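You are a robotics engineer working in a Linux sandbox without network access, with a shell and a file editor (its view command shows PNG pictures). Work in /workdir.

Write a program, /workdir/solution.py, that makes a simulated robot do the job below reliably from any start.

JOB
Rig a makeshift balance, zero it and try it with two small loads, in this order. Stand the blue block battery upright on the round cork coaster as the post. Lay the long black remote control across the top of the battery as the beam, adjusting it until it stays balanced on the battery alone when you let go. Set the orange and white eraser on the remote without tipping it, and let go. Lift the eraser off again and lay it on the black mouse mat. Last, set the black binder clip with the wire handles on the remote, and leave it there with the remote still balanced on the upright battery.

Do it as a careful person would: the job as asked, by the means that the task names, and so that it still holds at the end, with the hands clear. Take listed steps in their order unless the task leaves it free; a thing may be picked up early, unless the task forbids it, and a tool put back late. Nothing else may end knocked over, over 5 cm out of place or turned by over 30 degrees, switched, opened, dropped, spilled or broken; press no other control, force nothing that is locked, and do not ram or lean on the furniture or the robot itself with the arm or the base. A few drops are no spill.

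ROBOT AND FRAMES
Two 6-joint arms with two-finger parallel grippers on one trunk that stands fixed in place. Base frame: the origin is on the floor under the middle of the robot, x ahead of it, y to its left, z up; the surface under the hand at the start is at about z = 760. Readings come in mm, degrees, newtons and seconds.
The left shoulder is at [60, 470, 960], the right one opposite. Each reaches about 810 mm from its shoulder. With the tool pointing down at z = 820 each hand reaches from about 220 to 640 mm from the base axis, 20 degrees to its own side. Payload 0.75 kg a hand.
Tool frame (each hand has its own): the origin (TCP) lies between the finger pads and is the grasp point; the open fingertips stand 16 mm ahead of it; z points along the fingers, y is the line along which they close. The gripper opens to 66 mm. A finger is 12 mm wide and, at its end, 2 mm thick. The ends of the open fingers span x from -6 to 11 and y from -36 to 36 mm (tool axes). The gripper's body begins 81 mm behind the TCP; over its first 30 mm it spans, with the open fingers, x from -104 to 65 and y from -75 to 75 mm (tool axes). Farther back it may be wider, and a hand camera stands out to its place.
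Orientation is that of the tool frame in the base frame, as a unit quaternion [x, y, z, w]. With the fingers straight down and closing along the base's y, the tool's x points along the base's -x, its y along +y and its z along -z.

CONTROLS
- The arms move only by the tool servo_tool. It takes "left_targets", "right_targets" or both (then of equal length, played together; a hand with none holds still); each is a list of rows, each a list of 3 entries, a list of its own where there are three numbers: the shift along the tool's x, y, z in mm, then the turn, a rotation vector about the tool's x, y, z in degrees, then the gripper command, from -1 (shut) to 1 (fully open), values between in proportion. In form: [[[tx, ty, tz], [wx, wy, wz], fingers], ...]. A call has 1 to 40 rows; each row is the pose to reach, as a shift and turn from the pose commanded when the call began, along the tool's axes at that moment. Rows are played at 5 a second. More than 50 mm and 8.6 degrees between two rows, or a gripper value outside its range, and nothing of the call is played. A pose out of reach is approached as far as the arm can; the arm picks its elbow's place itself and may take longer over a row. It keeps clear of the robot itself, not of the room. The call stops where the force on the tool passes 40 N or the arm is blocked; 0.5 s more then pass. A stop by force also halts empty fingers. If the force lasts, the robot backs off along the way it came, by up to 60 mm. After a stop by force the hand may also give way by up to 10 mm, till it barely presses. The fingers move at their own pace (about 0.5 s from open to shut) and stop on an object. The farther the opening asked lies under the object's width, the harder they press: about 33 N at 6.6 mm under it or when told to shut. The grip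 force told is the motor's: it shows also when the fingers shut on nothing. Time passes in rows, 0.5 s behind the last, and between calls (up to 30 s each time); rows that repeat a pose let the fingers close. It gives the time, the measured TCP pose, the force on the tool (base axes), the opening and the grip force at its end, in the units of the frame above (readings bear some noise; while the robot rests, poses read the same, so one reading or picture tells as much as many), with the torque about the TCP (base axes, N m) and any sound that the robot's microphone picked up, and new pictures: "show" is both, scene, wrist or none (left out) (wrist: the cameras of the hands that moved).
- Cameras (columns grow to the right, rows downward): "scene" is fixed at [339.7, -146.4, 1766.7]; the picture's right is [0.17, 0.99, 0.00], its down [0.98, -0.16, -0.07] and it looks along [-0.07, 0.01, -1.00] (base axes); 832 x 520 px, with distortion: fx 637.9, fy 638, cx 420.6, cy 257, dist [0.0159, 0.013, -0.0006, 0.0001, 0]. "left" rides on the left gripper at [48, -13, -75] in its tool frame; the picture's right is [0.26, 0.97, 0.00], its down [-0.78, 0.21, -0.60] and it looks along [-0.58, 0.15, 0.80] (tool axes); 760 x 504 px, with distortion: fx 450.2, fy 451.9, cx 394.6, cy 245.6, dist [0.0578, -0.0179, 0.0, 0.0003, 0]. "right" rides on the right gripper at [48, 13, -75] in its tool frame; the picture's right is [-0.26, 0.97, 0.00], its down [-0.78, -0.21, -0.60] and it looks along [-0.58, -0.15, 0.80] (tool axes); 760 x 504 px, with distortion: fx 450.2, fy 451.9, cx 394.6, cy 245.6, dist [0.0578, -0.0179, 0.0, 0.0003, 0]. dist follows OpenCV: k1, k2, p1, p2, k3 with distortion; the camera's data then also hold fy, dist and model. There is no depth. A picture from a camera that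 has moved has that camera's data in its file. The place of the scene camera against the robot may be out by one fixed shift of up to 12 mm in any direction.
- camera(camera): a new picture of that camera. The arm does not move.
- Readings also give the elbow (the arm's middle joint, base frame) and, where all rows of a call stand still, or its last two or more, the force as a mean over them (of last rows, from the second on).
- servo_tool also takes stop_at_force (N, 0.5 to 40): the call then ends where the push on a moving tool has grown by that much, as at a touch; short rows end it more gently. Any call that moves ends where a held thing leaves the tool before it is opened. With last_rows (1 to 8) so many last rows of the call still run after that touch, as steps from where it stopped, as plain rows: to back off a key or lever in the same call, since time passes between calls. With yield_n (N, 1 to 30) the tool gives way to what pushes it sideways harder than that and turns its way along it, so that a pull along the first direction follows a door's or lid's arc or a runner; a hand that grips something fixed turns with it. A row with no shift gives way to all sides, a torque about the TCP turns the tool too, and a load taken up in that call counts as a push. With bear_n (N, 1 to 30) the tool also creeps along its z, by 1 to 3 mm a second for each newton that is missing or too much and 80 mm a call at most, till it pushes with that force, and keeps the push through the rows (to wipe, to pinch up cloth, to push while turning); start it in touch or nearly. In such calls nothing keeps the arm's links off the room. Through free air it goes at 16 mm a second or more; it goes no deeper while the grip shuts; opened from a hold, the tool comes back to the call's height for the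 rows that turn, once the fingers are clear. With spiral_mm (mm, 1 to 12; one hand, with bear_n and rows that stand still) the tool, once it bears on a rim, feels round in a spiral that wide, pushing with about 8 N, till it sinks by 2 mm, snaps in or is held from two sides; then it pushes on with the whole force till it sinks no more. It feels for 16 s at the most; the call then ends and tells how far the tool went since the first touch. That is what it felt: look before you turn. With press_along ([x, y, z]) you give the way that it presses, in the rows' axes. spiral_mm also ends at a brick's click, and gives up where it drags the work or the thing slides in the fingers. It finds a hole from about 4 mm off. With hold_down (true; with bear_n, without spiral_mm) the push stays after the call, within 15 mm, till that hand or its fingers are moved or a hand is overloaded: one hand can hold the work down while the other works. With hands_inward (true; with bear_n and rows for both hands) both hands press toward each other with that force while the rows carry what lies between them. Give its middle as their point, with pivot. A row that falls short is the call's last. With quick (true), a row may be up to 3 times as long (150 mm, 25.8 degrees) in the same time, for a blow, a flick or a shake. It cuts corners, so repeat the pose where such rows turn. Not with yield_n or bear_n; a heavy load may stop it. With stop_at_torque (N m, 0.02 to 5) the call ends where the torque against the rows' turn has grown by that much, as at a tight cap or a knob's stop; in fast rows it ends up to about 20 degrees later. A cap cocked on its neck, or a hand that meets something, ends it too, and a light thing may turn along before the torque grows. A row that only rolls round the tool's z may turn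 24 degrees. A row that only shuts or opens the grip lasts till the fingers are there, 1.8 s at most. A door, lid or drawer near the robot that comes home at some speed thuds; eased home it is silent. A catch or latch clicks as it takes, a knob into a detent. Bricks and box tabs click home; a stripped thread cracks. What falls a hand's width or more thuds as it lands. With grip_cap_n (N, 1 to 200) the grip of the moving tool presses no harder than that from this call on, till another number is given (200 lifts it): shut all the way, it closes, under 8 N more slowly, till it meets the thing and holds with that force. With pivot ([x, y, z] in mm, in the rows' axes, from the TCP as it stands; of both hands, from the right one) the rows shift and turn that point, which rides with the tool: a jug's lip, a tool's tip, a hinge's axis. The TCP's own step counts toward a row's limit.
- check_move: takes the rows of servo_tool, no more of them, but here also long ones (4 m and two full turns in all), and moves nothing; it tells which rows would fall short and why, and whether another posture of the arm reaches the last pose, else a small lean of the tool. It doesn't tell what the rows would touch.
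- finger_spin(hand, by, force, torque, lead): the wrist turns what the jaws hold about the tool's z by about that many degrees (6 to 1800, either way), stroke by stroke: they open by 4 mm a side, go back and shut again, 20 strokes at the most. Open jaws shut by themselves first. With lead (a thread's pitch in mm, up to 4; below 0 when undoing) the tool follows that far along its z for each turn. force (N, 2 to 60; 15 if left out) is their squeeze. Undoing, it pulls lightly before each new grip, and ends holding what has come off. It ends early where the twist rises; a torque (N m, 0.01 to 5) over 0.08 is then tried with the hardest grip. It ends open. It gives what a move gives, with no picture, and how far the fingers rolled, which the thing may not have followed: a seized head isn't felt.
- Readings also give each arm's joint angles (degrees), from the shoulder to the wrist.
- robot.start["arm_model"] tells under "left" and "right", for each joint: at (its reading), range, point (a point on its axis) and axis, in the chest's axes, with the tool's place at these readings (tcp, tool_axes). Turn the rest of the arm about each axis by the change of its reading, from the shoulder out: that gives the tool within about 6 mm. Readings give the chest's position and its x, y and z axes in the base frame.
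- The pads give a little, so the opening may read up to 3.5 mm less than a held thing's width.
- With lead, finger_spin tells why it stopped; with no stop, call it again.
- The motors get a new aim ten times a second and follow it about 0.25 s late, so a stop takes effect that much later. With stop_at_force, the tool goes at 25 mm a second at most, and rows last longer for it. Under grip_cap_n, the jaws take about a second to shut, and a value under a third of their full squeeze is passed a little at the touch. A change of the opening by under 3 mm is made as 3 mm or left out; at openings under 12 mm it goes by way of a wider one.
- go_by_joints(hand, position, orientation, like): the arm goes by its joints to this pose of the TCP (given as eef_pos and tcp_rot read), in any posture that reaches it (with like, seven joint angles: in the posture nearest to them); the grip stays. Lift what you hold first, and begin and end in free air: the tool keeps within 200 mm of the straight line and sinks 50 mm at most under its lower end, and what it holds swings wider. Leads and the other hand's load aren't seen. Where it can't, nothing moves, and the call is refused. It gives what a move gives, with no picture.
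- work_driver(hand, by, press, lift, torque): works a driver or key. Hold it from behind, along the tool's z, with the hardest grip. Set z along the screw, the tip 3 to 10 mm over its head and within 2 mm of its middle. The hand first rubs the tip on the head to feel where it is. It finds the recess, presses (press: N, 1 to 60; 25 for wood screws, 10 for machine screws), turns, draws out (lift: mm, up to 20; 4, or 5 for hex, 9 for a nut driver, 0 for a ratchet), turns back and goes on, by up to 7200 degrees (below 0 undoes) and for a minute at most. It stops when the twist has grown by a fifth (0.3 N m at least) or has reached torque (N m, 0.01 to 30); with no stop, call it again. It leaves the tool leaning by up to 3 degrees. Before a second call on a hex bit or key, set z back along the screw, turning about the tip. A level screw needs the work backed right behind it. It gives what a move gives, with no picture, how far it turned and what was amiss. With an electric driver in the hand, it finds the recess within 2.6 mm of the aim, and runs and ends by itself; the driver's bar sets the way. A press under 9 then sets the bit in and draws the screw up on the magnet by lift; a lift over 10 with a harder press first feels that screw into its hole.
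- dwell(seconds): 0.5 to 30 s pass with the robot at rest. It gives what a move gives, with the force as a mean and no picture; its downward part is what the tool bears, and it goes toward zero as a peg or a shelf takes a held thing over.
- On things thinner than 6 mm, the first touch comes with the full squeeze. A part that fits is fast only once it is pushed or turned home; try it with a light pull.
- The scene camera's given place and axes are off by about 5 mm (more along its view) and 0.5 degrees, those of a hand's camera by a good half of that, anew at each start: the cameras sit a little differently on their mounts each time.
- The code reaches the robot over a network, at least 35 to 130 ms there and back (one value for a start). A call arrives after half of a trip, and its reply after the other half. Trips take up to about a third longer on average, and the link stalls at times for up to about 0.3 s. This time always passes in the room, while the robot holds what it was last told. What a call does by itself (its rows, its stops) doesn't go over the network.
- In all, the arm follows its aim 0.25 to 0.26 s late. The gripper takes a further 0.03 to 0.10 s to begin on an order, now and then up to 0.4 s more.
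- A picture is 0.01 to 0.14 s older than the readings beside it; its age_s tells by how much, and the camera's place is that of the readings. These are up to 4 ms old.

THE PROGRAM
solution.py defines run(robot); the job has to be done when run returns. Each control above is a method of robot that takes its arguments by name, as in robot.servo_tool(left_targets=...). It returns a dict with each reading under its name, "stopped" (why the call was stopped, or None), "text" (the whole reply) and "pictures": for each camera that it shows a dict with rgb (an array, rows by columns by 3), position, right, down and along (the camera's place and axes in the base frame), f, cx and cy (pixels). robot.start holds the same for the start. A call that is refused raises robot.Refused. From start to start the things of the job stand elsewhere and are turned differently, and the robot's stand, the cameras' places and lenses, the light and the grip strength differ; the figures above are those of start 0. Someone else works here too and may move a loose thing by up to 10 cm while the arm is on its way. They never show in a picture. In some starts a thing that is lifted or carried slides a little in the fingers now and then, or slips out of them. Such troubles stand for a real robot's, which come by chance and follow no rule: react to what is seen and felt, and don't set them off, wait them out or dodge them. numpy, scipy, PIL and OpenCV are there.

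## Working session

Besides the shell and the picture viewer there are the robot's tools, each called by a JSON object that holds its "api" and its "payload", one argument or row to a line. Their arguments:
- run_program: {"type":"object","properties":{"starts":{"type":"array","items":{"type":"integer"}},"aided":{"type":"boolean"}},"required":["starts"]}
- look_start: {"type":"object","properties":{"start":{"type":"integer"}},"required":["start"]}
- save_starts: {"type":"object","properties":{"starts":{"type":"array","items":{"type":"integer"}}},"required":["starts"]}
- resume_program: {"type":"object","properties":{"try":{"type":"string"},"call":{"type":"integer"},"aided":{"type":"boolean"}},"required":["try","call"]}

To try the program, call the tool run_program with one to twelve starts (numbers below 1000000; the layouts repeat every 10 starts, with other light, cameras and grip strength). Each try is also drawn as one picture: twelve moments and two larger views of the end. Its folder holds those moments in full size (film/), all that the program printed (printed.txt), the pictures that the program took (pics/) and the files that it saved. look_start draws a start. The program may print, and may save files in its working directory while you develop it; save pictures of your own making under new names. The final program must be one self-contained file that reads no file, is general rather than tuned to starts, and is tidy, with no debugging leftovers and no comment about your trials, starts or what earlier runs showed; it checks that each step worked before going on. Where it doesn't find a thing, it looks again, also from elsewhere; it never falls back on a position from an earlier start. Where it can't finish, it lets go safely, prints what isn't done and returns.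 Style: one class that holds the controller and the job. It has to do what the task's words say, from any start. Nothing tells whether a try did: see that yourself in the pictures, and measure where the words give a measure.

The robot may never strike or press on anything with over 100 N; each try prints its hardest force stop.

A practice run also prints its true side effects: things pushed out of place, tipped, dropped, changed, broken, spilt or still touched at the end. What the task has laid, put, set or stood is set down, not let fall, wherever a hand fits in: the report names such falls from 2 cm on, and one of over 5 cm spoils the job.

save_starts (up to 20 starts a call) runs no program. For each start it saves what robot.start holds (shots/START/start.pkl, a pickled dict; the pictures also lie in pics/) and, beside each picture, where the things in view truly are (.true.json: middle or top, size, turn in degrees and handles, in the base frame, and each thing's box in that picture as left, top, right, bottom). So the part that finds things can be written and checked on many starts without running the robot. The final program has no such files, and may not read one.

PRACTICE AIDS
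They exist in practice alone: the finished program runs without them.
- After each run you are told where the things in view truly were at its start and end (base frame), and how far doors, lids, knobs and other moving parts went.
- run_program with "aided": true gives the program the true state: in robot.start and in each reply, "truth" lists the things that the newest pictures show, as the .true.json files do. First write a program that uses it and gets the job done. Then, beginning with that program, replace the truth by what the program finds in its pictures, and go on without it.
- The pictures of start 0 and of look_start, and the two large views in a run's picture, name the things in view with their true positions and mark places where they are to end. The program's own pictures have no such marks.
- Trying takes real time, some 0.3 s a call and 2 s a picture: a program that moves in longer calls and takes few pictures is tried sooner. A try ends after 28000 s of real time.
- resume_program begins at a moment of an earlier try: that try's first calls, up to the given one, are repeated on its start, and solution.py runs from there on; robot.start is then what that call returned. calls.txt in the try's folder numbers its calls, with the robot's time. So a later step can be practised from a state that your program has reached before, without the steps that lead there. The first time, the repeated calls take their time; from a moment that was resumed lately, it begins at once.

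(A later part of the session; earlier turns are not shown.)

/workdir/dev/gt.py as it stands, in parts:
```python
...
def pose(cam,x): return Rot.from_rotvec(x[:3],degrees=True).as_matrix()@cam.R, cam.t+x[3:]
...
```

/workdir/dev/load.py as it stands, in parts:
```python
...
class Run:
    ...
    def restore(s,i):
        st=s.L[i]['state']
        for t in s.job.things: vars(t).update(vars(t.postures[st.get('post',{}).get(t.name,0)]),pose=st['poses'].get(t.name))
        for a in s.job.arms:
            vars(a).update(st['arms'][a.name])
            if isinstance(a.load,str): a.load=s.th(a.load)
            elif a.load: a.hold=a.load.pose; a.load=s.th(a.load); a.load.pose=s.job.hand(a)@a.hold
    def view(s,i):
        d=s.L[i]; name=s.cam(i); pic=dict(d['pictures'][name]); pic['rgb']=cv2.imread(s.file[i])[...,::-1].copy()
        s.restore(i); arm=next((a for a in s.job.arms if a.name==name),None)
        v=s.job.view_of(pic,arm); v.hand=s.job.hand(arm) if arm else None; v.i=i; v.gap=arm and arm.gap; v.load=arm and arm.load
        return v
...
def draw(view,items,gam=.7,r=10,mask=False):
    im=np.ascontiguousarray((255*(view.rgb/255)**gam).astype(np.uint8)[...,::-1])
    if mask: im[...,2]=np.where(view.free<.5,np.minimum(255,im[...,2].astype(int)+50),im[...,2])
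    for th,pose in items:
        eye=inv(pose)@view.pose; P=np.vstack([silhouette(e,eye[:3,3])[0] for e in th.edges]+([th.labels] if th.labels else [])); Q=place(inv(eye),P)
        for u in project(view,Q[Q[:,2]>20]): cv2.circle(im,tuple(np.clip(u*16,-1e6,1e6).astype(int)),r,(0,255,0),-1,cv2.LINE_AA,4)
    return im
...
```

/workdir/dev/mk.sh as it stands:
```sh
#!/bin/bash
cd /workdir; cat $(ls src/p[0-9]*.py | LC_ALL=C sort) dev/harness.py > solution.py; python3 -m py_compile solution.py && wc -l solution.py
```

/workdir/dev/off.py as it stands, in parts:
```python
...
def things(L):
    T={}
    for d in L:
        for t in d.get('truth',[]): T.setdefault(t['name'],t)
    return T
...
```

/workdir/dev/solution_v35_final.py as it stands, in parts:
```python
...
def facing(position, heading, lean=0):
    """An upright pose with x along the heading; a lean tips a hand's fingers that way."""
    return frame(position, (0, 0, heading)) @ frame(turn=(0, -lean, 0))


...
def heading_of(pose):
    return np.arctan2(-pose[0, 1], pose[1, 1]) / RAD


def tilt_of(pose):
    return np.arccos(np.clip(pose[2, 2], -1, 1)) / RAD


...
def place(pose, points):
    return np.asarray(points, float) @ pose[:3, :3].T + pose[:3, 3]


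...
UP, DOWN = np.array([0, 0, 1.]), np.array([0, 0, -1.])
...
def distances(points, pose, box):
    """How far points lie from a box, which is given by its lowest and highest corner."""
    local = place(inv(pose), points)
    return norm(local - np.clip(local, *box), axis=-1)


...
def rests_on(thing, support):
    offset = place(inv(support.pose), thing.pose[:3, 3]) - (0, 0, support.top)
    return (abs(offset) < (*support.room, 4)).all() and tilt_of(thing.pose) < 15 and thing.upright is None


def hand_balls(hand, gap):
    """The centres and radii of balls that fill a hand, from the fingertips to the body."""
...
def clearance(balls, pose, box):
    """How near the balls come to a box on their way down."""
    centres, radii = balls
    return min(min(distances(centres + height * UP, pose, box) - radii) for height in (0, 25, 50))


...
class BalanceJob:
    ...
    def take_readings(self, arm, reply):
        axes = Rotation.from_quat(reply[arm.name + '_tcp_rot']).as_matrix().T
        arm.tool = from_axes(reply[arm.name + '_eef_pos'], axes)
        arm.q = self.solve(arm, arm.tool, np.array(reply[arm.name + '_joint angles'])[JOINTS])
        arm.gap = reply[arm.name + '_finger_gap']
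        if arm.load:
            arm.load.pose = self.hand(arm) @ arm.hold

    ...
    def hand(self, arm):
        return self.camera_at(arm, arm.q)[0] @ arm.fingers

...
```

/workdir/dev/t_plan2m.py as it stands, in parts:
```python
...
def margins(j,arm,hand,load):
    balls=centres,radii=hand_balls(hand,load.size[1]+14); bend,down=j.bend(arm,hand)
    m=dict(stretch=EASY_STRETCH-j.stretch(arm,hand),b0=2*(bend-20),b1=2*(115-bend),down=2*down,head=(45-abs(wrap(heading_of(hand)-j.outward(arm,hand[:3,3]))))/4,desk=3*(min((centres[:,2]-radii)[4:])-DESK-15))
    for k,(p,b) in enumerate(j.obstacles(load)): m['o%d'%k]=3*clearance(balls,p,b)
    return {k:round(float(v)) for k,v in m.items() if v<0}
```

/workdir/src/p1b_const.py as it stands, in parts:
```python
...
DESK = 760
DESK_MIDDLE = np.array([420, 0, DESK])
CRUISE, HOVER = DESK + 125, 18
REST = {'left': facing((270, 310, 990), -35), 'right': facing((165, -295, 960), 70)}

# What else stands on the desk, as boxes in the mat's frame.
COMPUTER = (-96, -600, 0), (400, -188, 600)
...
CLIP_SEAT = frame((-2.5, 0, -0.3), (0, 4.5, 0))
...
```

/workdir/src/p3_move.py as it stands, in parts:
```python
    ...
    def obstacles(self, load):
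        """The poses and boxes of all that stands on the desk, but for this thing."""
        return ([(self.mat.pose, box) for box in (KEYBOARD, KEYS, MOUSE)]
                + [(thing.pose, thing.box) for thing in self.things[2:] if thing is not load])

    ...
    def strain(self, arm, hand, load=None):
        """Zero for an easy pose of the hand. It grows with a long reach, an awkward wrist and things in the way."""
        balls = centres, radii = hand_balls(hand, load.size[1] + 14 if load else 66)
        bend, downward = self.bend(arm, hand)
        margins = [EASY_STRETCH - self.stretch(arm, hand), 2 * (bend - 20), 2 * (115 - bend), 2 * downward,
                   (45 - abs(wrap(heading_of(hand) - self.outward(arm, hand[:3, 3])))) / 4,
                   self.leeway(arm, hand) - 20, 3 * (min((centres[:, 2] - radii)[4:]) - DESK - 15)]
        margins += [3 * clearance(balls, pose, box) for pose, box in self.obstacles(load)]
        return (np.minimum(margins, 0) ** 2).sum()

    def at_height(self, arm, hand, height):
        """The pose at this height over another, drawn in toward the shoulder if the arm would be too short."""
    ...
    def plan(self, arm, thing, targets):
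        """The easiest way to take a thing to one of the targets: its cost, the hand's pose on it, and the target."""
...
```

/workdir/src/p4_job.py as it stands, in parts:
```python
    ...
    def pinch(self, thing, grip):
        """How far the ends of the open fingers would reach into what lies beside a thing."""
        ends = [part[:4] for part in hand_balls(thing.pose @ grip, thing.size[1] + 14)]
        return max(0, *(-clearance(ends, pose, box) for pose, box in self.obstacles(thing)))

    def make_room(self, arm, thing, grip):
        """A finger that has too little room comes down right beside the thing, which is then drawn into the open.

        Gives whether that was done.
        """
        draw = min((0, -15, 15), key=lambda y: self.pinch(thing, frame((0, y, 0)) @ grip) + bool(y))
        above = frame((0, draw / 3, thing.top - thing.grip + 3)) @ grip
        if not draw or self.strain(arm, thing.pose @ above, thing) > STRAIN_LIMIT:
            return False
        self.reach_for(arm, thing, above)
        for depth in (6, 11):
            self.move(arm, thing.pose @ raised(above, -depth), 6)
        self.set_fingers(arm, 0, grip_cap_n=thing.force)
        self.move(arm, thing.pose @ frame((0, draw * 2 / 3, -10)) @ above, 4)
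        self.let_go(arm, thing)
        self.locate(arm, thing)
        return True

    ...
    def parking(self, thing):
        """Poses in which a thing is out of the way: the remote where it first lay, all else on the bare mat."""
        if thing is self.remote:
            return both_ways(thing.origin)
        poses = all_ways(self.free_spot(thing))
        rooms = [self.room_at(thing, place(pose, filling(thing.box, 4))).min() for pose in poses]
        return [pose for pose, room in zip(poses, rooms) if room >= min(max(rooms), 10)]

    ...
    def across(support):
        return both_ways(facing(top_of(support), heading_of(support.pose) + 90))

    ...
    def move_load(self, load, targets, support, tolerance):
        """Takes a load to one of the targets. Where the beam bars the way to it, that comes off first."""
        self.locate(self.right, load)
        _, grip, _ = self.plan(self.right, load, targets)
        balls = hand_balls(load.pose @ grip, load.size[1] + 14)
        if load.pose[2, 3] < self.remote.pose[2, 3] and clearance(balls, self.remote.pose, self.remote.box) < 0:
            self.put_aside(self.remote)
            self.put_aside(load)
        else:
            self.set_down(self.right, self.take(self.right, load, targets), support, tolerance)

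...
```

```bash
cd /workdir; grep -v "tight" runs/040_start215/trace.txt | cut -c1-170 | head -150
```

```text
  2   633   spot right remote control 0.71/0.79 at [485.0  -3.4 816.7] -47 tilt 0.0 | true-est [ 0.3 -2.1  0.4] yaw -1 tilt 0
  2   633 PROGRESS 3
  5   643   spot right eraser 0.81/0.41 at [ 417.0   61.4  763.0] -6 tilt 0.0 | true-est [-0.2 -1.5 -0.4] yaw -1 tilt 0
  5   643 plan eraser 0.00 cost 2933 lean 42 heading -6>43 strain 2889 18
  9   660   spot left remote control 0.80/0.84 at [484.9  -4.6 816.8] -48 tilt 0.0 | true-est [-0.6 -1.2  0.3] yaw -0 tilt 0
  9   660 plan remote control 0.00 cost 9 lean 24 heading -48>-87 strain 0 0
 12   672   measure left remote control 0.80 at [484.3  -4.7 817.0] -48 tilt 0.0 | true-est [-0.3 -0.7  0.1] yaw -0 tilt 0
 22   688   measure left remote control 0.83 at [484.2  -4.8 817.5] -48 tilt 0.1 | true-est [-0.2 -0.6 -0.4] yaw -0 tilt 0
 25   694   load remote control gap 45.40 loose 0.82 at [484.0  -4.4 828.2] -48 tilt 0.5 | true-est [-0.6  0.0 -0.1] yaw -0 tilt 1
 29   712   load remote control gap 45.40 loose 0.85 at [ 352.4  227.5  781.0] -87 tilt 0.5 | true-est [-1.4  2.3  0.1] yaw 0 tilt 1
 42   725 touch 11 steps [ 1.9  1.0  3.7] > [ 1.3  0.2  0.2]
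 43   725   load remote control gap 45.40 loose 0.90 at [ 352.2  226.7  760.2] -87 tilt 0.6 | true-est [-1.2  2.5 -0.0] yaw 0 tilt 0
 50   749   spot right eraser 0.97/0.39 at [ 416.8   61.1  763.1] -6 tilt 0.0 | true-est [-0.1 -1.1 -0.4] yaw -1 tilt 0
 50   749 plan eraser 0.00 cost 2561 lean 45 heading -6>-0 strain 2531 0
 54   763   measure right eraser 0.67 at [ 415.1   61.2  763.0] -6 tilt 0.0 | true-est [ 1.6 -1.0 -0.4] yaw -1 tilt 0
 72   792   measure right eraser 0.70 at [ 416.0   59.7  762.6] -6 tilt 0.0 | true-est [-0.2 -1.7  0.0] yaw -0 tilt 0
EVENT 75 799s MOVED eraser [-1.0 -7.0  1.0] tilt 0>0 yaw 173.0>175.0 at [411.0, 51.0, 770.0]
EVENT 76 802s MOVED eraser [ -3.0 -10.0  -1.0] tilt 0>0 yaw 175.0>175.0 at [408.0, 41.0, 769.0]
 82   819   spot right eraser 0.91/0.51 at [ 413.6   43.6  763.1] -5 tilt 0.0 | true-est [-0.8 -1.6 -0.5] yaw -1 tilt 0
 82   819 made room eraser
 82   819      [-0.0 -3.4 17.2] [4.1, 14.2, -1.2] 36.40
 82   819      [-0.2 -4.0 15.4] [5.3, 13.8, -2.2] 36.40
 82   819      [-0.1 -5.6 15.1] [-5.4, -13.0, 0.1] 36.40
 82   819      [-0.9 -5.9  5.2] [2.4, 7.9, -3.0] 36.40
 82   819      [ 0.9 -4.5  5.3] [0.1, 0.2, -1.4] 36.40
 82   819      [ 0.9 -5.2  6.2] [-4.0, -13.0, 0.3] 21.20
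 82   819      [ -1.1 -16.3   4.5] [1.7, 6.3, -0.1] 21.20
 82   819      [ -1.3 -16.5   4.7] [-4.9, -9.6, 0.4] 34.20
 82   819      [ -1.4 -17.9  31.4] [2.7, 7.3, -2.5] 34.20
 82   819      [ -0.5 -17.1 122.3] [4.4, 14.0, 0.9] 65.90
 82   819      [-55.8 -68.5 120.8] [4.8, 7.4, 0.0] 65.90
 82   819      [-56.3 -69.8 112.7] [-4.6, -7.2, -4.9] 65.90
 82   819 plan eraser 0.00 cost 84 lean 45 heading -5>-0 strain 54 0
 86   835   measure right eraser 0.76 at [ 411.7   43.2  762.9] -6 tilt 0.0 | true-est [ 1.1 -1.1 -0.3] yaw -0 tilt 0
 92   844   measure right eraser 0.81 at [ 412.3   43.5  762.6] -6 tilt 0.1 | true-est [ 0.4 -1.4  0.0] yaw 0 tilt 0
 95   850   load eraser gap 21.20 loose 0.86 at [ 412.8   42.7  778.6] -7 tilt 0.3 | true-est [-0.1 -0.7 -0.0] yaw 1 tilt 0
EVENT 95 850s refit eraser [ 0.7 -0.6 -0.0 -0.1  0.4 -0.5]
 99   864   load eraser gap 21.20 loose 0.90 at [ 472.9 -135.6  779.8] 0 tilt 0.4 | true-est [-0.2 -0.4  0.8] yaw 1 tilt 1
115   881 touch 12 steps [ 1.1  1.2  4.2] > [-0.0  0.5 -1.7]
116   881   load eraser gap 21.20 loose 0.83 at [ 475.9 -133.6  761.3] -0 tilt 0.5 | true-est [-1.2 -0.4  1.3] yaw 1 tilt 0
122   897   spot right battery 0.96/0.55/0.50 at [485.2  -5.9 769.3] 41 tilt 0.1 | true-est [ 0.3 -0.3 -0.7] yaw 1 tilt 0
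122   897 PROGRESS 2
124   908 plan remote control 0.00 cost 11 lean 24 heading -87>-49 strain 2 0
127   917   measure left battery 0.79 at [483.7  -4.4 769.1] 42 tilt 0.1 | true-est [ 0.3 -2.5 -0.4] yaw -0 tilt 0
130   926   spot left remote control 0.96/0.91 at [ 353.6  228.0  760.0] -87 tilt 0.1 | true-est [ 0.0  1.0  0.1] yaw -0 tilt 0
130   926 plan remote control 0.00 cost 16 lean 24 heading -87>-48 strain 7 0
133   937   measure left remote control 0.91 at [ 352.6  227.0  760.3] -87 tilt 0.1 | true-est [-1.0  2.0 -0.2] yaw -0 tilt 0
137   944   measure left remote control 0.90 at [ 352.6  226.9  760.6] -87 tilt 0.1 | true-est [-1.1  2.0 -0.5] yaw -0 tilt 0
147   952 touch 10 steps [-0.2  0.1  2.9] > [ 1.0 -1.3 -0.4]
150   957   load remote control gap 45.40 loose 0.80 at [ 353.4  226.7  774.1] -86 tilt 1.0 | true-est [-0.2  2.3 -1.0] yaw 0 tilt 1
158   986   load remote control gap 45.40 loose 0.82 at [484.6  -4.2 835.1] -48 tilt 0.2 | true-est [ 0.6 -0.5 -1.0] yaw 0 tilt 1
159   986   measure right battery 0.89 at [486.1  -5.1 769.0] 38 tilt 0.1 | true-est [-0.9 -0.4 -0.4] yaw 4 tilt 0
173  1001 touch 10 steps [ 0.1 -0.1  3.1] > [ 0.3 -0.9  0.6]
174  1001   load remote control gap 45.40 loose 0.84 at [483.3  -5.2 818.2] -48 tilt 0.3 | true-est [ 0.8 -0.3 -1.1] yaw -0 tilt 1
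175  1001   measure right battery 0.97 at [486.0  -5.4 769.0] 36 tilt 0.1 | true-est [-1.4  0.4 -0.3] yaw 6 tilt 0
182  1021   spot right remote control 0.79/0.77 at [485.0  -3.9 817.2] -48 tilt 0.0 | true-est [ 0.6 -2.4 -0.0] yaw -0 tilt 0
182  1021 PROGRESS 3
184  1029   spot right eraser 0.88/0.43 at [ 474.7 -132.8  762.3] 2 tilt 0.0 | true-est [-0.1 -1.2  0.3] yaw -1 tilt 0
184  1029 plan eraser 0.00 cost 9 lean 24 heading 2>42 strain 0 0
184  1029 plan eraser 0.00 cost 9 lean 24 heading 2>42 strain 0 0
187  1039   measure right eraser 0.89 at [ 475.1 -133.1  761.4] 1 tilt 0.1 | true-est [-0.5 -0.8  1.2] yaw -0 tilt 0
192  1047   measure right eraser 0.83 at [ 475.3 -133.2  761.3] 1 tilt 0.1 | true-est [-0.7 -0.8  1.3] yaw -0 tilt 0
195  1052   load eraser gap 21.20 loose 0.93 at [ 473.9 -135.3  772.0] 1 tilt 0.8 | true-est [-0.3 -0.7  1.6] yaw -0 tilt 1
198  1064   load eraser gap 21.20 loose 0.92 at [486.8  -5.1 849.2] 42 tilt 0.2 | true-est [-0.1  0.3  0.5] yaw -0 tilt 0
198  1064   measure right remote control 0.66 at [484.4  -6.0 817.5] -47 tilt 0.1 | true-est [-0.6 -0.6 -0.3] yaw -1 tilt 0
212  1079 touch 10 steps [ 0.1  0.4  4.6] > [-0.4  0.7 -0.1]
213  1079   load eraser gap 21.20 loose 0.95 at [483.7  -5.8 834.7] 43 tilt 0.5 | true-est [ 0.5  0.6 -0.1] yaw -1 tilt 1
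213  1079   measure right remote control 0.73 at [484.4  -6.2 817.8] -47 tilt 0.1 | true-est [-0.7 -0.4 -0.7] yaw -1 tilt 0
218  1090   spot right remote control 0.72/0.78 at [484.3  -4.4 817.4] -48 tilt 0.1 | true-est [ 0.7 -1.6 -0.2] yaw -0 tilt 0
220  1098   spot right eraser 1.00/0.50 at [483.5  -5.5 834.7] 42 tilt 0.5 | true-est [ 0.5  0.3 -1.1] yaw -0 tilt 0
220  1098 PROGRESS 4
222  1104   spot right eraser 1.00/0.55 at [483.3  -5.0 834.8] 42 tilt 0.5 | true-est [ 0.3 -0.1 -1.1] yaw -0 tilt 0
222  1104 plan eraser 0.00 cost 9 lean 24 heading 42>-0 strain 0 0
222  1104 plan eraser 0.00 cost 9 lean 24 heading 42>-0 strain 0 0
225  1114   measure right eraser 0.90 at [483.7  -5.9 834.6] 42 tilt 0.5 | true-est [ 0.5  0.7 -0.9] yaw 0 tilt 0
230  1122   measure right eraser 0.59 at [483.6  -6.3 834.5] 42 tilt 0.5 | true-est [ 0.9  1.0 -0.8] yaw -0 tilt 0
233  1128   load eraser gap 21.20 loose 0.92 at [483.8  -6.4 851.5] 42 tilt 0.7 | true-est [ 1.6  0.6 -0.8] yaw -0 tilt 0
238  1144   load eraser gap 21.20 loose 0.94 at [ 476.4 -133.4  779.8] 0 tilt 0.1 | true-est [ 0.2 -0.6  0.8] yaw -0 tilt 1
253  1159 touch 13 steps [ 2.0  1.5  4.2] > [-0.2 -0.0 -0.7]
254  1159   load eraser gap 21.20 loose 0.89 at [ 475.7 -134.1  762.3] 0 tilt 0.4 | true-est [ 0.9 -0.8  0.3] yaw -0 tilt 0
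259  1173   spot right remote control 0.75/0.83 at [485.4  -4.0 817.1] -48 tilt 0.1 | true-est [ 0.3 -2.7  0.0] yaw -0 tilt 0
261  1180   spot right eraser 0.89/0.43 at [ 477.0 -134.0  762.3] 1 tilt 0.0 | true-est [-0.4 -1.0  0.3] yaw -1 tilt 0
261  1180 PROGRESS 5
263  1185   spot right eraser 0.89/0.41 at [ 477.0 -133.8  762.4] 1 tilt 0.0 | true-est [-0.4 -1.2  0.2] yaw -1 tilt 0
266  1192   spot right binder clip 0.87 at [ 386.0 -119.6  763.0] 90 tilt 0.0 | true-est [-1.4  1.4 -0.9] yaw -0 tilt 0
266  1192 plan binder clip 0.00 cost 0 lean 15 heading 90>1 strain 0 0
270  1203   measure right binder clip 0.84 at [ 386.6 -120.2  763.4] 90 tilt 0.0 | true-est [-0.8  2.0 -1.2] yaw -0 tilt 0
274  1210   measure right binder clip 0.80 at [ 386.7 -120.4  763.4] 90 tilt 0.0 | true-est [-0.6  2.1 -1.3] yaw -0 tilt 0
277  1216   load binder clip gap 31.30 loose 0.89 at [ 388.2 -119.8  780.6] 91 tilt 0.2 | true-est [ 0.8  1.6 -0.5] yaw -1 tilt 0
282  1237   load binder clip gap 31.30 loose 0.83 at [476.2 -85.0 781.1] 1 tilt 0.1 | true-est [ 0.4 -1.0  0.0] yaw -1 tilt 1
295  1250 touch 11 steps [ 1.3  1.3  3.5] > [ 1.2  0.8  2.6]
296  1250   load binder clip gap 31.30 loose 0.82 at [477.4 -83.6 765.1] 1 tilt 0.4 | true-est [ 1.2 -0.4 -0.9] yaw -1 tilt 1
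EVENT 297 1253s MOVED remote control [ 36.0  38.0 -46.0] tilt 1>174 yaw -138.0>62.0 at [515.0, 30.0, 780.0]
302  1265   spot right binder clip 0.86 at [480.0 -83.2 763.0] 1 tilt 0.1 | true-est [-1.4 -0.8 -0.9] yaw -1 tilt 0
304  1268   spot right binder clip 0.86 at [479.7 -83.2 762.9] 1 tilt 0.1 | true-est [-1.1 -0.7 -0.7] yaw -1 tilt 0
EVENT 326 1320s MOVED binder clip [ 0.0 -5.0 -2.0] tilt 1>0 yaw -90.0>-86.0 at [489.0, -91.0, 771.0]
EVENT 328 1324s MOVED binder clip [ 2.0 -4.0  0.0] tilt 0>0 yaw -86.0>-86.0 at [491.0, -95.0, 771.0]
EVENT 329 1326s MOVED binder clip [ 4.0 -7.0  0.0] tilt 0>0 yaw -86.0>-85.0 at [495.0, -102.0, 771.0]
342  1353   spot right binder clip 0.91 at [ 486.4 -102.3  763.1] 7 tilt 0.1 | true-est [-0.9 -1.1 -1.0] yaw -1 tilt 0
342  1353 SHOVED binder clip [ 10.0 -13.1   3.1] 7.24
342  1353 clip-eraser [  9.9  31.3   0.7]
344  1357   spot right binder clip 0.91 at [ 486.0 -102.2  762.9] 7 tilt 0.1 | true-est [-0.4 -1.3 -0.8] yaw -1 tilt 0
344  1357 plan binder clip 0.00 cost 237 lean 27 heading 7>42 strain 225 0
344  1357 plan binder clip 0.00 cost 237 lean 27 heading 7>42 strain 225 0
348  1368   measure right binder clip 0.75 at [ 486.1 -103.0  762.8] 7 tilt 0.1 | true-est [-0.4 -0.5 -0.7] yaw -1 tilt 0
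361  1389   measure right binder clip 0.58 at [ 485.9 -102.8  763.1] 7 tilt 0.2 | true-est [-0.3 -0.7 -1.0] yaw -1 tilt 0
EVENT 365 1398s MOVED binder clip [  0.0  12.0   0.0] tilt 0>0 yaw -85.0>-84.0 at [495.0, -90.0, 771.0]
371  1413   spot right binder clip 0.92 at [485.8 -89.1 763.0] 7 tilt 0.1 | true-est [-1.1 -0.6 -0.9] yaw -0 tilt 0
371  1413 made room binder clip
371  1413      [  0.5   4.9  18.3] [-1.0, -4.6, -2.1] 47.90
371  1413      [-1.1  5.4 15.2] [-4.2, -4.8, -2.8] 47.90
371  1413      [  0.2   5.4  18.2] [5.3, 5.6, -2.2] 47.90
371  1413      [  0.5   5.0  12.6] [3.9, 4.7, -1.2] 47.90
371  1413      [ 0.2  5.7  9.9] [-7.9, -9.6, 0.7] 47.90
371  1413      [  1.2   6.2  10.4] [-2.8, -3.7, 0.1] 31.30
371  1413      [  2.0  13.2  10.2] [6.6, 5.9, 0.9] 31.30
371  1413      [  1.6  13.6  10.0] [-2.7, -2.3, -0.1] 44.30
371  1413      [-0.1 15.7 36.2] [2.2, 3.6, -0.5] 44.30
371  1413      [ -0.3  16.5 121.4] [8.2, 10.0, 0.7] 65.90
371  1413      [-66.2 -24.1 118.7] [0.7, 1.0, -2.8] 65.90
371  1413      [-65.0 -25.1 108.0] [9.9, 10.2, 0.5] 65.90
371  1413 plan binder clip 0.00 cost 12 lean 27 heading 7>42 strain 0 0
375  1424   measure right binder clip 0.72 at [486.1 -89.3 763.0] 7 tilt 0.1 | true-est [-1.4 -0.4 -0.8] yaw -0 tilt 0
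385  1441   measure right binder clip 0.59 at [485.8 -89.6 763.2] 7 tilt 0.2 | true-est [-1.1 -0.1 -1.1] yaw 0 tilt 0
388  1446   load binder clip gap 31.70 loose 0.66 at [486.4 -88.2 780.0] 7 tilt 0.2 | true-est [ 0.3 -0.7  0.2] yaw -0 tilt 0
391  1457   load binder clip gap 31.70 loose 0.68 at [485.5  -6.4 850.2] 42 tilt 4.8 | true-est [ 1.1  1.0 -1.9] yaw -0 tilt 5
391  1457   measure right remote control 0.24 None
391  1457 clear hands
412  1491 touch 15 steps [-0.8  0.2  8.7] > [-1.9  2.0  0.2]
419  1514   spot right remote control 0.27/0.54/0.39/0.66 None
421  1539   spot right remote control 0.48/0.45/0.48/0.85 at [ 521.1   22.0  784.9] 158 tilt 31.4 | true-est [  3.2 -17.7  -9.1] yaw 0 tilt 172
423  1558   spot right remote control 0.35/0.49/0.43/0.76 at [ 511.7   28.6  782.9] 159 tilt 31.5 | true-est [ -8.1 -14.2  -8.2] yaw -0 tilt 172
426  1590   spot left remote control 0.29/0.53/0.34/0.89 at [ 519.8   33.5  770.4] 157 tilt 13.8 | true-est [-2.0 -0.8 -2.1] yaw 0 tilt 172
426  1590 plan remote control 0.00 cost 112 lean 21 heading -23>-87 strain 106 0
429  1618   measure left remote control 0.98 at [ 517.3   34.7  767.6] 157 tilt 8.4 | true-est [-4.6 -0.1  0.7] yaw 0 tilt 172
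435  1628   measure left remote control 0.96 at [ 517.2   34.4  768.1] 157 tilt 8.7 | true-est [-4.6 -0.4  0.2] yaw 0 tilt 171
438  1633   load remote control gap 45.40 loose 0.89 at [ 514.7   36.8  774.0] 157 tilt 8.2 | true-est [-3.9 -0.7  0.4] yaw -0 tilt 171
EVENT 440 1645s SLID remote control [-1.0  2.0  1.0] tilt 163>180 yaw 67.0>7.0 at [364.0, 208.0, 829.0]
443  1650   load remote control gap 45.40 loose 0.89 at [ 353.0  227.4  779.9] 93 tilt 0.5 | true-est [-2.5 -2.5  0.2] yaw -0 tilt 180
457  1664 touch 12 steps [ 1.0 -0.1  3.6] > [ 0.2 -0.7 -0.1]
458  1664   load remote control gap 45.40 loose 0.87 at [ 351.3  227.8  759.9] 93 tilt 0.6 | true-est [-2.9 -2.2  0.2] yaw 0 tilt 179
465  1687   spot right battery 1.00/0.39/0.50 at [482.7  -8.9 769.1] 57 tilt 0.1 | true-est [-0.1  0.0 -0.4] yaw -0 tilt 0
465  1687 PROGRESS 1
467  1691   spot right coaster 0.82 at [486.6  -4.6 762.8] -3 tilt 0.0 | true-est [ 0.1 -1.4 -0.2] yaw 3 tilt 0
469  1693   spot right battery 1.00/0.43/0.49 at [482.5  -8.7 769.2] 57 tilt 0.1 | true-est [-0.2 -0.3 -0.6] yaw -0 tilt 0
469  1693 plan battery 0.00 cost 6 lean 21 heading 57>42 strain 0 0
469  1693 plan battery 0.00 cost 6 lean 21 heading 57>42 strain 0 0
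473  1703   measure right battery 0.94 at [482.3 -10.2 768.8] 57 tilt 0.1 | true-est [ 1.2  0.4 -0.2] yaw -0 tilt 0
478  1712   measure right battery 0.92 at [482.8 -10.0 769.2] 57 tilt 0.1 | true-est [ 0.8  0.7 -0.5] yaw 0 tilt 0
481  1718   load battery gap 25.90 loose 0.88 at [479.1 -14.3 770.2] 57 tilt 1.5 | true-est [ 1.4  0.3 -0.6] yaw -0 tilt 2
```

```bash
cd /workdir; cat > dev/t40.py <<'E'
exec(open('/workdir/dev/load.py').read())
R=Run('040_start215'); j=R.job
for i in range(277,299):
    d=R.L[i]
    if 'right_tcp_rot' not in d:
        print(i,'pic',[(t['centre'],t['tilt']) for t in d['truth'] if 'remote' in t['name']]); continue
    R.restore(i); a=j.right; j.take_readings(a,d); h=j.hand(a); c,r=hand_balls(h,46.6)
    cl=distances(c,j.remote.pose,j.remote.box)-r
    print(i,'%.0f'%d['clock'],h[:3,3],'head %.0f tilt %.0f'%(heading_of(h),tilt_of(h)),d['right_contact_force'],'gap',a.gap,'clear %.1f ball %d'%(cl.min(),cl.argmin()), 'actual gap %.1f'%(distances(hand_balls(h,a.gap)[0],j.remote.pose,j.remote.box)-r).min())
ims=[draw(R.view(i),[(j.remote,j.remote.pose)],gam=.6) for i in (282,296)]
cv2.imwrite('pics/t40.png',np.hstack(ims))
E
python3 dev/t40.py
```

```text
277 pic [([479.0, -8.0, 826.0], 0)]
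278 1219 [ 387.47 -119.56  852.31] head 91 tilt 15 [5.6, 5.0, -1.3] gap 31.3 clear 104.8 ball 2 actual gap 110.3
279 1228 [455.09 -94.48 852.19] head 23 tilt 15 [-11.4, -15.0, -0.8] gap 31.3 clear 52.9 ball 1 actual gap 55.2
280 1233 [476.92 -84.48 853.09] head 1 tilt 15 [-5.3, -5.0, -3.2] gap 31.3 clear 27.4 ball 1 actual gap 31.0
281 1237 [476.99 -84.94 788.00] head 1 tilt 15 [-9.3, -12.3, -0.3] gap 31.3 clear 3.5 ball 5 actual gap 8.5
282 pic [([479.0, -8.0, 826.0], 0)]
283 1239 [476.64 -84.68 775.67] head 1 tilt 15 [-1.9, -1.6, -1.0] gap 31.3 clear 3.4 ball 5 actual gap 8.4
284 1240 [478.30 -83.01 772.79] head 1 tilt 15 [8.1, 9.9, -0.5] gap 31.3 clear 1.2 ball 5 actual gap 6.3
285 1241 [478.72 -83.34 772.78] head 1 tilt 15 [-11.3, -12.3, 3.2] gap 31.3 clear 1.1 ball 5 actual gap 6.2
286 1242 [478.50 -83.11 772.69] head 1 tilt 15 [-3.9, -3.2, 4.3] gap 31.3 clear 1.1 ball 5 actual gap 6.2
287 1243 [478.30 -83.10 772.29] head 1 tilt 15 [-9.2, -9.2, 2.3] gap 31.3 clear 1.3 ball 5 actual gap 6.4
288 1244 [477.45 -83.70 771.79] head 1 tilt 15 [-11.5, -11.3, 2.3] gap 31.3 clear 2.3 ball 5 actual gap 7.0
289 1245 [477.34 -83.83 771.28] head 1 tilt 15 [-11.1, -12.8, 3.2] gap 31.3 clear 2.3 ball 7 actual gap 6.9
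290 1245 [477.44 -83.82 770.98] head 1 tilt 15 [1.5, 0.0, 5.0] gap 31.3 clear 2.1 ball 7 actual gap 6.7
291 1246 [477.55 -83.50 770.79] head 1 tilt 15 [1.1, 1.5, 4.5] gap 31.3 clear 1.9 ball 7 actual gap 6.5
292 1247 [478.28 -84.14 770.46] head 1 tilt 15 [1.4, 1.1, 6.1] gap 31.3 clear 1.4 ball 7 actual gap 6.1
293 1248 [478.39 -84.06 770.46] head 1 tilt 15 [1.3, 2.0, 6.7] gap 31.3 clear 1.5 ball 7 actual gap 6.1
294 1248 [478.25 -84.21 770.44] head 1 tilt 15 [-11.9, -13.8, 4.3] gap 31.3 clear 1.2 ball 7 actual gap 5.9
295 1250 [478.22 -83.52 771.95] head 1 tilt 15 [-13.0, -14.1, 2.5] gap 31.3 clear 1.3 ball 5 actual gap 6.0
296 pic [([480.0, -7.0, 826.0], 0)]
297 1253 [478.53 -83.43 772.15] head 1 tilt 15 [-3.9, -3.9, 0.3] gap 44.3 clear 1.0 ball 5 actual gap 1.8
298 1256 [477.88 -84.31 796.64] head 1 tilt 15 [14.7, 14.0, -2.4] gap 44.3 clear 3.1 ball 5 actual gap 3.8
```

View /workdir/pics/t40.png

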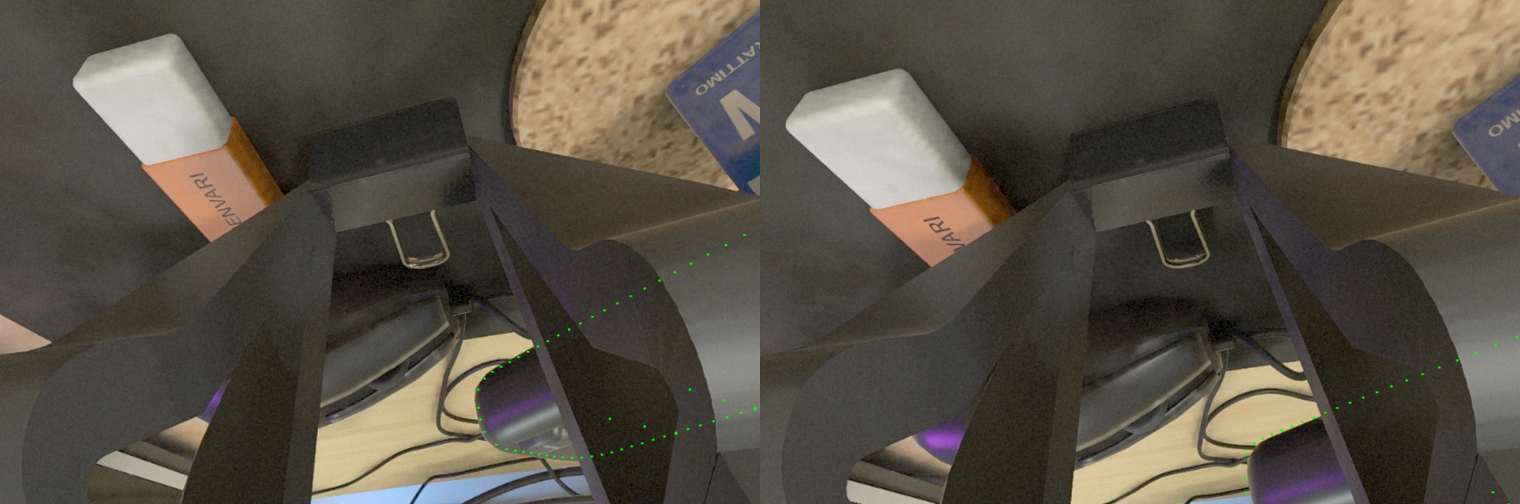

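```bash
cd /workdir; cat > dev/t_beam.py <<'E'
# least modelled clearance between right hand and the raised beam while the fingertips are below the beam
exec(open('/workdir/dev/load.py').read())
for d in sorted(glob.glob('/workdir/runs/0[23][0-9]_start*')):
    name=os.path.basename(d)
    if name[:3] not in sys.argv[1:] or not os.path.exists(d+'/log.pkl'): continue
    R=Run(name); j=R.job; out=[]; cur=None
    for k,l in enumerate(R.L):
        if 'state' not in l or 'right_targets' not in (l.get('kw') or {}): continue
        R.restore(k)
        if j.remote.pose is None or j.remote.pose[2,3]<810 or j.left.load: continue
        a=j.right; j.take_readings(a,l); h=j.hand(a)
        if h[2,3]<812:
            c,r=hand_balls(h,a.gap); v=(distances(c,j.remote.pose,j.remote.box)-r).min()
            cur=v if cur is None else min(cur,v)
        elif cur is not None: out.append('%.0f'%cur); cur=None
    print(name,out)
E
python3 dev/t_beam.py 029 030 035
```

```text
029_start161 ['12', '37', '81']
029_start162 ['10', '34', '79']
029_start163 ['9', '30', '73']
029_start164 ['14', '31', '98', '57']
029_start165 ['17', '40', '89']
029_start166 ['12', '36', '81']
029_start167 ['13', '42', '89', '36']
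029_start168 ['14', '44', '105', '39']
029_start169 ['10', '35', '73']
029_start172 ['11', '36', '79']
029_start173 ['14', '26', '73']
030_start161 ['12', '32', '79']
030_start165 ['15', '41', '89']
030_start167 ['16', '43', '91']
030_start174 ['7', '10', '38', '73']
030_start175 ['15', '44', '89']
030_start176 ['12', '34', '79']
030_start177 ['14', '43', '91']
030_start178 ['16', '39', '89']
030_start179 ['9', '34', '73']
030_start180 ['15', '31', '75']
030_start182 ['16', '31', '81']
030_start183 ['14', '39', '33', '75']
035_start210 ['14', '34', '77']
035_start211 ['14', '32', '81']
035_start212 ['13', '33', '80']
035_start213 ['15', '26', '93', '41']
035_start214 ['10', '34', '78']
035_start215 []
035_start216 ['10', '38', '81']
035_start217 ['15', '41', '89']
035_start218 ['16', '42', '91']
035_start219 ['11', '15', '37', '74']
035_start220 ['17', '31', '76']
035_start221 ['13', '35', '81']
```

```bash
cd /workdir; cat > dev/t_beam2.py <<'E'
exec(open('/workdir/dev/load.py').read())
for name in ['035_start%d'%k for k in (210,211,212,213,214,217)]:
    R=Run(name); j=R.job
    ks=[k for k,l in enumerate(R.L) if 'grip_cap_n' in (l.get('kw') or {}) and 'right_targets' in l['kw']]
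    R.restore(ks[1]); a=j.right; e=j.eraser; c,g,t=j.plan(a,e,j.across(j.remote))
    h=e.pose@g; print(name,'lean %.0f head %.0f'%(tilt_of(g),heading_of(h)),'beam end in hand frame',place(inv(h)@j.remote.pose,[(sx*87,0,8) for sx in (-1,1)]).round())
    for lean in range(0,46,9):
        g2=facing((0,0,e.grip),heading_of(g),lean); b=hand_balls(e.pose@g2,36.3)
        cl=np.min([distances(b[0]+z*UP,j.remote.pose,j.remote.box)-b[1] for z in (0,25,50)],axis=0)
        print('   lean',lean,'clear %.1f ball %d'%(cl.min(),cl.argmin()//2),'strain %.0f %.0f'%(j.strain(a,e.pose@g2,e),j.strain(a,t@g2,e)))
E
python3 dev/t_beam2.py
```

```text
035_start210 lean 15 head 90 beam end in hand frame [[  77.00  -49.00   39.00]
 [ -58.00 -153.00   75.00]]
   lean 0 clear 4.2 ball 3 strain 0 118
   lean 9 clear 10.8 ball 3 strain 0 0
   lean 18 clear 17.1 ball 3 strain 0 0
   lean 27 clear 23.2 ball 3 strain 0 0
   lean 36 clear 27.3 ball 2 strain 0 0
   lean 45 clear 30.7 ball 2 strain 2 346
035_start211 lean 15 head 90 beam end in hand frame [[ -59.00 -153.00   75.00]
 [  75.00  -49.00   39.00]]
   lean 0 clear 3.4 ball 3 strain 0 2067
   lean 9 clear 10.1 ball 3 strain 0 172
   lean 18 clear 16.5 ball 3 strain 0 0
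   lean 27 clear 22.6 ball 3 strain 0 0
   lean 36 clear 26.6 ball 2 strain 0 0
   lean 45 clear 30.0 ball 2 strain 0 67
035_start212 lean 15 head 90 beam end in hand frame [[  76.00  -48.00   38.00]
 [ -58.00 -153.00   75.00]]
   lean 0 clear 3.3 ball 3 strain 0 2067
   lean 9 clear 10.0 ball 3 strain 0 151
   lean 18 clear 16.3 ball 3 strain 0 0
   lean 27 clear 22.4 ball 3 strain 0 0
   lean 36 clear 26.4 ball 2 strain 0 0
   lean 45 clear 29.8 ball 2 strain 0 438
035_start213 lean 15 head 91 beam end in hand frame [[ -63.00 -147.00   76.00]
 [  78.00  -53.00   38.00]]
   lean 0 clear 6.0 ball 3 strain 0 72
   lean 9 clear 12.0 ball 3 strain 0 0
   lean 18 clear 17.7 ball 3 strain 0 0
   lean 27 clear 23.1 ball 3 strain 0 0
   lean 36 clear 27.6 ball 2 strain 0 0
   lean 45 clear 30.7 ball 2 strain 2 113
035_start214 lean 15 head 90 beam end in hand frame [[  74.00  -44.00   39.00]
 [ -59.00 -151.00   75.00]]
   lean 0 clear -0.2 ball 3 strain 0 1789
   lean 9 clear 6.5 ball 3 strain 0 97
   lean 18 clear 12.8 ball 3 strain 0 0
   lean 27 clear 19.0 ball 3 strain 0 0
   lean 36 clear 23.0 ball 2 strain 0 0
   lean 45 clear 26.4 ball 2 strain 0 99
035_start217 lean 21 head 90 beam end in hand frame [[ -49.00 -156.00   81.00]
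 [  76.00  -45.00   32.00]]
   lean 0 clear 0.1 ball 3 strain 124 5649
   lean 9 clear 7.1 ball 3 strain 0 1769
   lean 18 clear 13.8 ball 3 strain 0 80
   lean 27 clear 20.1 ball 2 strain 0 0
   lean 36 clear 24.1 ball 2 strain 0 0
   lean 45 clear 27.7 ball 2 strain 0 162
```

```bash
cd /workdir; grep -v "tight" runs/040_start215/trace.txt | cut -c1-170 | tail -n +151 | head -60; python3 - <<'E'
def sub(f,a,b,n=1):
    s=open(f).read(); assert s.count(a)==n,(f,a,s.count(a)); open(f,'w').write(s.replace(a,b))
sub('src/p3_move.py','''for pose, box in self.obstacles(load)]
        return (np.minimum''','''for pose, box in self.obstacles(load)]
        if load is not self.remote and rests_on(self.remote, self.battery):
            margins.append(clearance((centres[4:], radii[4:]), self.remote.pose, self.remote.box) - 2 * BEAM_MARGIN)
        return (np.minimum''')
sub('src/p1b_const.py',"CRUISE, HOVER = DESK + 125, 18\n","CRUISE, HOVER = DESK + 125, 18\nBEAM_MARGIN = 11  # the least room between the balanced beam and a hand that works beside it\nDRAW = 15  # how far a thing is drawn out of a tight place\n")
f='src/p4_job.py'
sub(f,"min((0, -15, 15), key","min((0, -DRAW, DRAW), key")
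sub(f,'''        balls = hand_balls(load.pose @ grip, load.size[1] + 14)
        if load.pose[2, 3] < self.remote.pose[2, 3] and clearance(balls, self.remote.pose, self.remote.box) < 0:
''','''        room = clearance(hand_balls(load.pose @ grip, load.size[1] + 14), self.remote.pose, self.remote.box)
        if load.pose[2, 3] < self.remote.pose[2, 3] and room < BEAM_MARGIN + DRAW * (self.pinch(load, grip) > 0):
''')
E
cat > dev/t_beam3.py <<'E'
exec(open('/workdir/dev/load.py').read())
for name in ['035_start%d'%k for k in (210,211,212,213,214,216,217,218,220,221)]+['030_start174','029_start167','029_start164']:
    R=Run(name); j=R.job; out=[]
    for k in [k for k,l in enumerate(R.L) if 'grip_cap_n' in (l.get('kw') or {}) and 'right_targets' in l['kw']][1:]:
        R.restore(k); a=j.right
        th=min(j.things[4:],key=lambda t:norm(t.pose[:3,3]-j.hand(a)[:3,3])); up=th.pose[2,3]>800
        T=j.parking(th) if up else [p@(CLIP_SEAT if th is j.clip else np.eye(4)) for p in j.across(j.remote)]
        c,g,t=j.plan(a,th,T); low=(t if up else th.pose)@g
        out.append('%s was %.0f now %.0f cost %.0f room %.0f'%(th.name[:3],tilt_of(j.hand(a)),tilt_of(g),c,clearance(hand_balls(low,th.size[1]+14),j.remote.pose,j.remote.box)))
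    print(name,' | '.join(out))
E
python3 dev/t_beam3.py
```

```text
483  1722   load battery gap 25.90 loose 0.83 at [487.7  -5.0 789.1] 42 tilt 0.1 | true-est [ 0.6  0.8 -0.5] yaw -1 tilt 0
483  1722   measure right coaster 0.98 at [486.5  -6.4 763.0] -2 tilt 0.0 | true-est [ 0.1  0.4 -0.4] yaw 2 tilt 0
497  1738 touch 9 steps [ 2.8  0.2  4.3] > [-0.1 -0.5  0.5]
498  1738   load battery gap 25.90 loose 0.85 at [486.6  -6.9 769.5] 43 tilt 0.4 | true-est [ 0.6  0.7 -0.9] yaw -1 tilt 0
498  1738   measure right coaster 0.97 at [486.5  -6.6 763.0] -2 tilt 0.0 | true-est [ 0.1  0.6 -0.3] yaw 2 tilt 0
504  1751   spot right battery 0.97/0.61/0.51 at [486.6  -5.5 769.3] 42 tilt 0.1 | true-est [-0.3 -0.4 -0.7] yaw -0 tilt 0
504  1751 PROGRESS 2
506  1762 plan remote control 0.00 cost 9 lean 24 heading -87>-48 strain 0 0
509  1772   measure left battery 0.84 at [484.8  -3.6 769.0] 43 tilt 0.1 | true-est [-0.2 -3.0 -0.4] yaw -1 tilt 0
512  1780   spot left remote control 0.52/0.78 at [ 352.3  225.3  760.0] 93 tilt 0.1 | true-est [-0.3 -1.3 -0.8] yaw -0 tilt 180
512  1780 plan remote control 0.00 cost 9 lean 24 heading -87>-47 strain 0 0
515  1794   measure left remote control 0.53 at [ 351.5  224.4  760.2] 93 tilt 0.1 | true-est [ 0.5 -2.1 -1.1] yaw -0 tilt 180
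519  1800   measure left remote control 0.52 at [ 351.4  222.9  760.4] 93 tilt 0.1 | true-est [ 2.0 -2.3 -1.3] yaw -0 tilt 180
528  1808 touch 9 steps [-1.3 -0.1  3.1] > [-1.4 -1.1 -0.8]
531  1813   load remote control gap 45.40 loose 0.44 at [ 349.4  223.1  776.1] 93 tilt 0.9 | true-est [ 2.8 -2.4 -0.9] yaw 0 tilt 180
539  1842   load remote control gap 45.40 loose 0.47 at [481.0  -0.2 833.7] 133 tilt 0.5 | true-est [-3.8 -0.0 -0.6] yaw -1 tilt 180
EVENT 539 1842s refit remote control [ 4.5 -0.1  0.1 -0.1  0.7 -0.1]
540  1842   measure right battery 0.82 at [487.4  -5.3 768.8] 38 tilt 0.1 | true-est [-1.0 -0.1 -0.2] yaw 4 tilt 0
554  1858 touch 10 steps [ 0.9  0.1  4.5] > [-0.1  0.3  0.7]
555  1858   load remote control gap 45.40 loose 0.41 at [484.9  -3.4 818.2] 133 tilt 0.1 | true-est [-3.0  0.5 -1.0] yaw -1 tilt 179
555  1858 clear hands
581  1905 touch 17 steps [  0.2   1.5  10.1] > [-0.8 -2.7  0.5]
589  1930   spot right battery 0.98/0.57/0.52 at [487.1  -5.1 769.4] 43 tilt 0.1 | true-est [-0.9 -0.3 -0.7] yaw 0 tilt 0
589  1930 PROGRESS 2
591  1941 plan remote control 0.00 cost 9 lean 24 heading -87>-47 strain 0 0
594  1951   measure left battery 0.90 at [485.4  -3.7 769.0] 43 tilt 0.1 | true-est [-0.6 -2.5 -0.4] yaw -0 tilt 0
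597  1960   spot left remote control 0.50/0.94 at [ 350.2  226.8  759.3] 93 tilt 0.0 | true-est [ 0.2 -1.4 -0.2] yaw -0 tilt 180
597  1960 plan remote control 0.00 cost 9 lean 24 heading -87>-47 strain 0 0
600  1971   measure left remote control 0.86 at [ 349.3  226.8  758.9] 93 tilt 0.0 | true-est [ 0.1 -2.3  0.2] yaw -0 tilt 180
605  1980   measure left remote control 0.91 at [ 349.4  225.3  758.9] 93 tilt 0.0 | true-est [ 1.6 -2.3  0.2] yaw -0 tilt 180
614  1987 touch 9 steps [-1.8  0.4  2.6] > [-2.3 -0.2 -0.4]
617  1992   load remote control gap 45.40 loose 0.93 at [ 348.9  225.5  774.5] 93 tilt 0.8 | true-est [ 1.4 -2.7  0.7] yaw 0 tilt 180
625  2020   load remote control gap 45.40 loose 0.93 at [484.5  -2.9 835.4] 133 tilt 0.2 | true-est [-0.1 -0.0  0.7] yaw 0 tilt 180
626  2020   measure right battery 0.91 at [488.0  -5.0 768.9] 40 tilt 0.1 | true-est [-1.7  0.2 -0.3] yaw 3 tilt 0
649  2045 touch 16 steps [ 0.9 -0.4  4.7] > [-0.5 -0.2 -1.5]
650  2045   load remote control gap 45.40 loose 0.96 at [484.9  -3.4 816.0] 133 tilt 0.3 | true-est [-0.9 -0.2  1.1] yaw -0 tilt 180
651  2045   measure right battery 1.00 at [487.7  -5.6 768.9] 37 tilt 0.1 | true-est [-0.3 -0.3 -0.2] yaw 6 tilt 0
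658  2065   spot right remote control 0.26/0.83 at [485.3  -2.0 817.4] 133 tilt 0.0 | true-est [-1.7  1.1 -0.3] yaw 0 tilt 180
658  2065 PROGRESS 3
658  2065 clear hands
035_start210 era was 15 now 24 cost 10 room 21 | era was 14 now 15 cost 0 room 35 | bin was 15 now 15 cost 0 room 78
035_start211 era was 15 now 24 cost 11 room 21 | era was 15 now 15 cost 0 room 32 | bin was 18 now 18 cost 3 room 81
035_start212 era was 15 now 24 cost 12 room 20 | era was 14 now 15 cost 0 room 32 | bin was 18 now 18 cost 4 room 81
035_start213 era was 15 now 24 cost 9 room 21 | era was 15 now 15 cost 0 room 27 | bin was 15 now 15 cost 0 room 42
035_start214 era was 15 now 30 cost 17 room 20 | era was 15 now 15 cost 0 room 33 | bin was 18 now 18 cost 3 room 78
035_start216 era was 15 now 30 cost 16 room 21 | era was 15 now 15 cost 0 room 37 | bin was 18 now 18 cost 3 room 81
035_start217 era was 21 now 30 cost 15 room 21 | era was 21 now 21 cost 6 room 41 | bin was 24 now 24 cost 69 room 90
035_start218 era was 21 now 30 cost 16 room 21 | era was 21 now 21 cost 6 room 44 | bin was 24 now 24 cost 78 room 92
035_start220 era was 15 now 21 cost 8 room 20 | era was 14 now 15 cost 0 room 31 | bin was 15 now 15 cost 0 room 77
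035_start221 era was 15 now 27 cost 12 room 22 | era was 15 now 15 cost 0 room 35 | bin was 18 now 18 cost 3 room 81
030_start174 era was 15 now 36 cost 25 room 20 | era was 15 now 30 cost 17 room 21 | era was 15 now 15 cost 0 room 37 | bin was 15 now 15 cost 2 room 73
029_start167 era was 21 now 36 cost 21 room 22 | era was 20 now 21 cost 6 room 42 | bin was 24 now 24 cost 67 room 90 | bin was 18 now 18 cost 3 room 37
029_start164 era was 15 now 24 cost 11 room 21 | era was 15 now 15 cost 0 room 31 | bin was 24 now 24 cost 516 room 58
```

```bash
cd /workdir; dev/mk.sh; awk 'length>120{print FILENAME": "FNR}' src/*.py; rm -rf dev/src_v36; cp -r src dev/src_v36
```

```text
1501 solution.py
```

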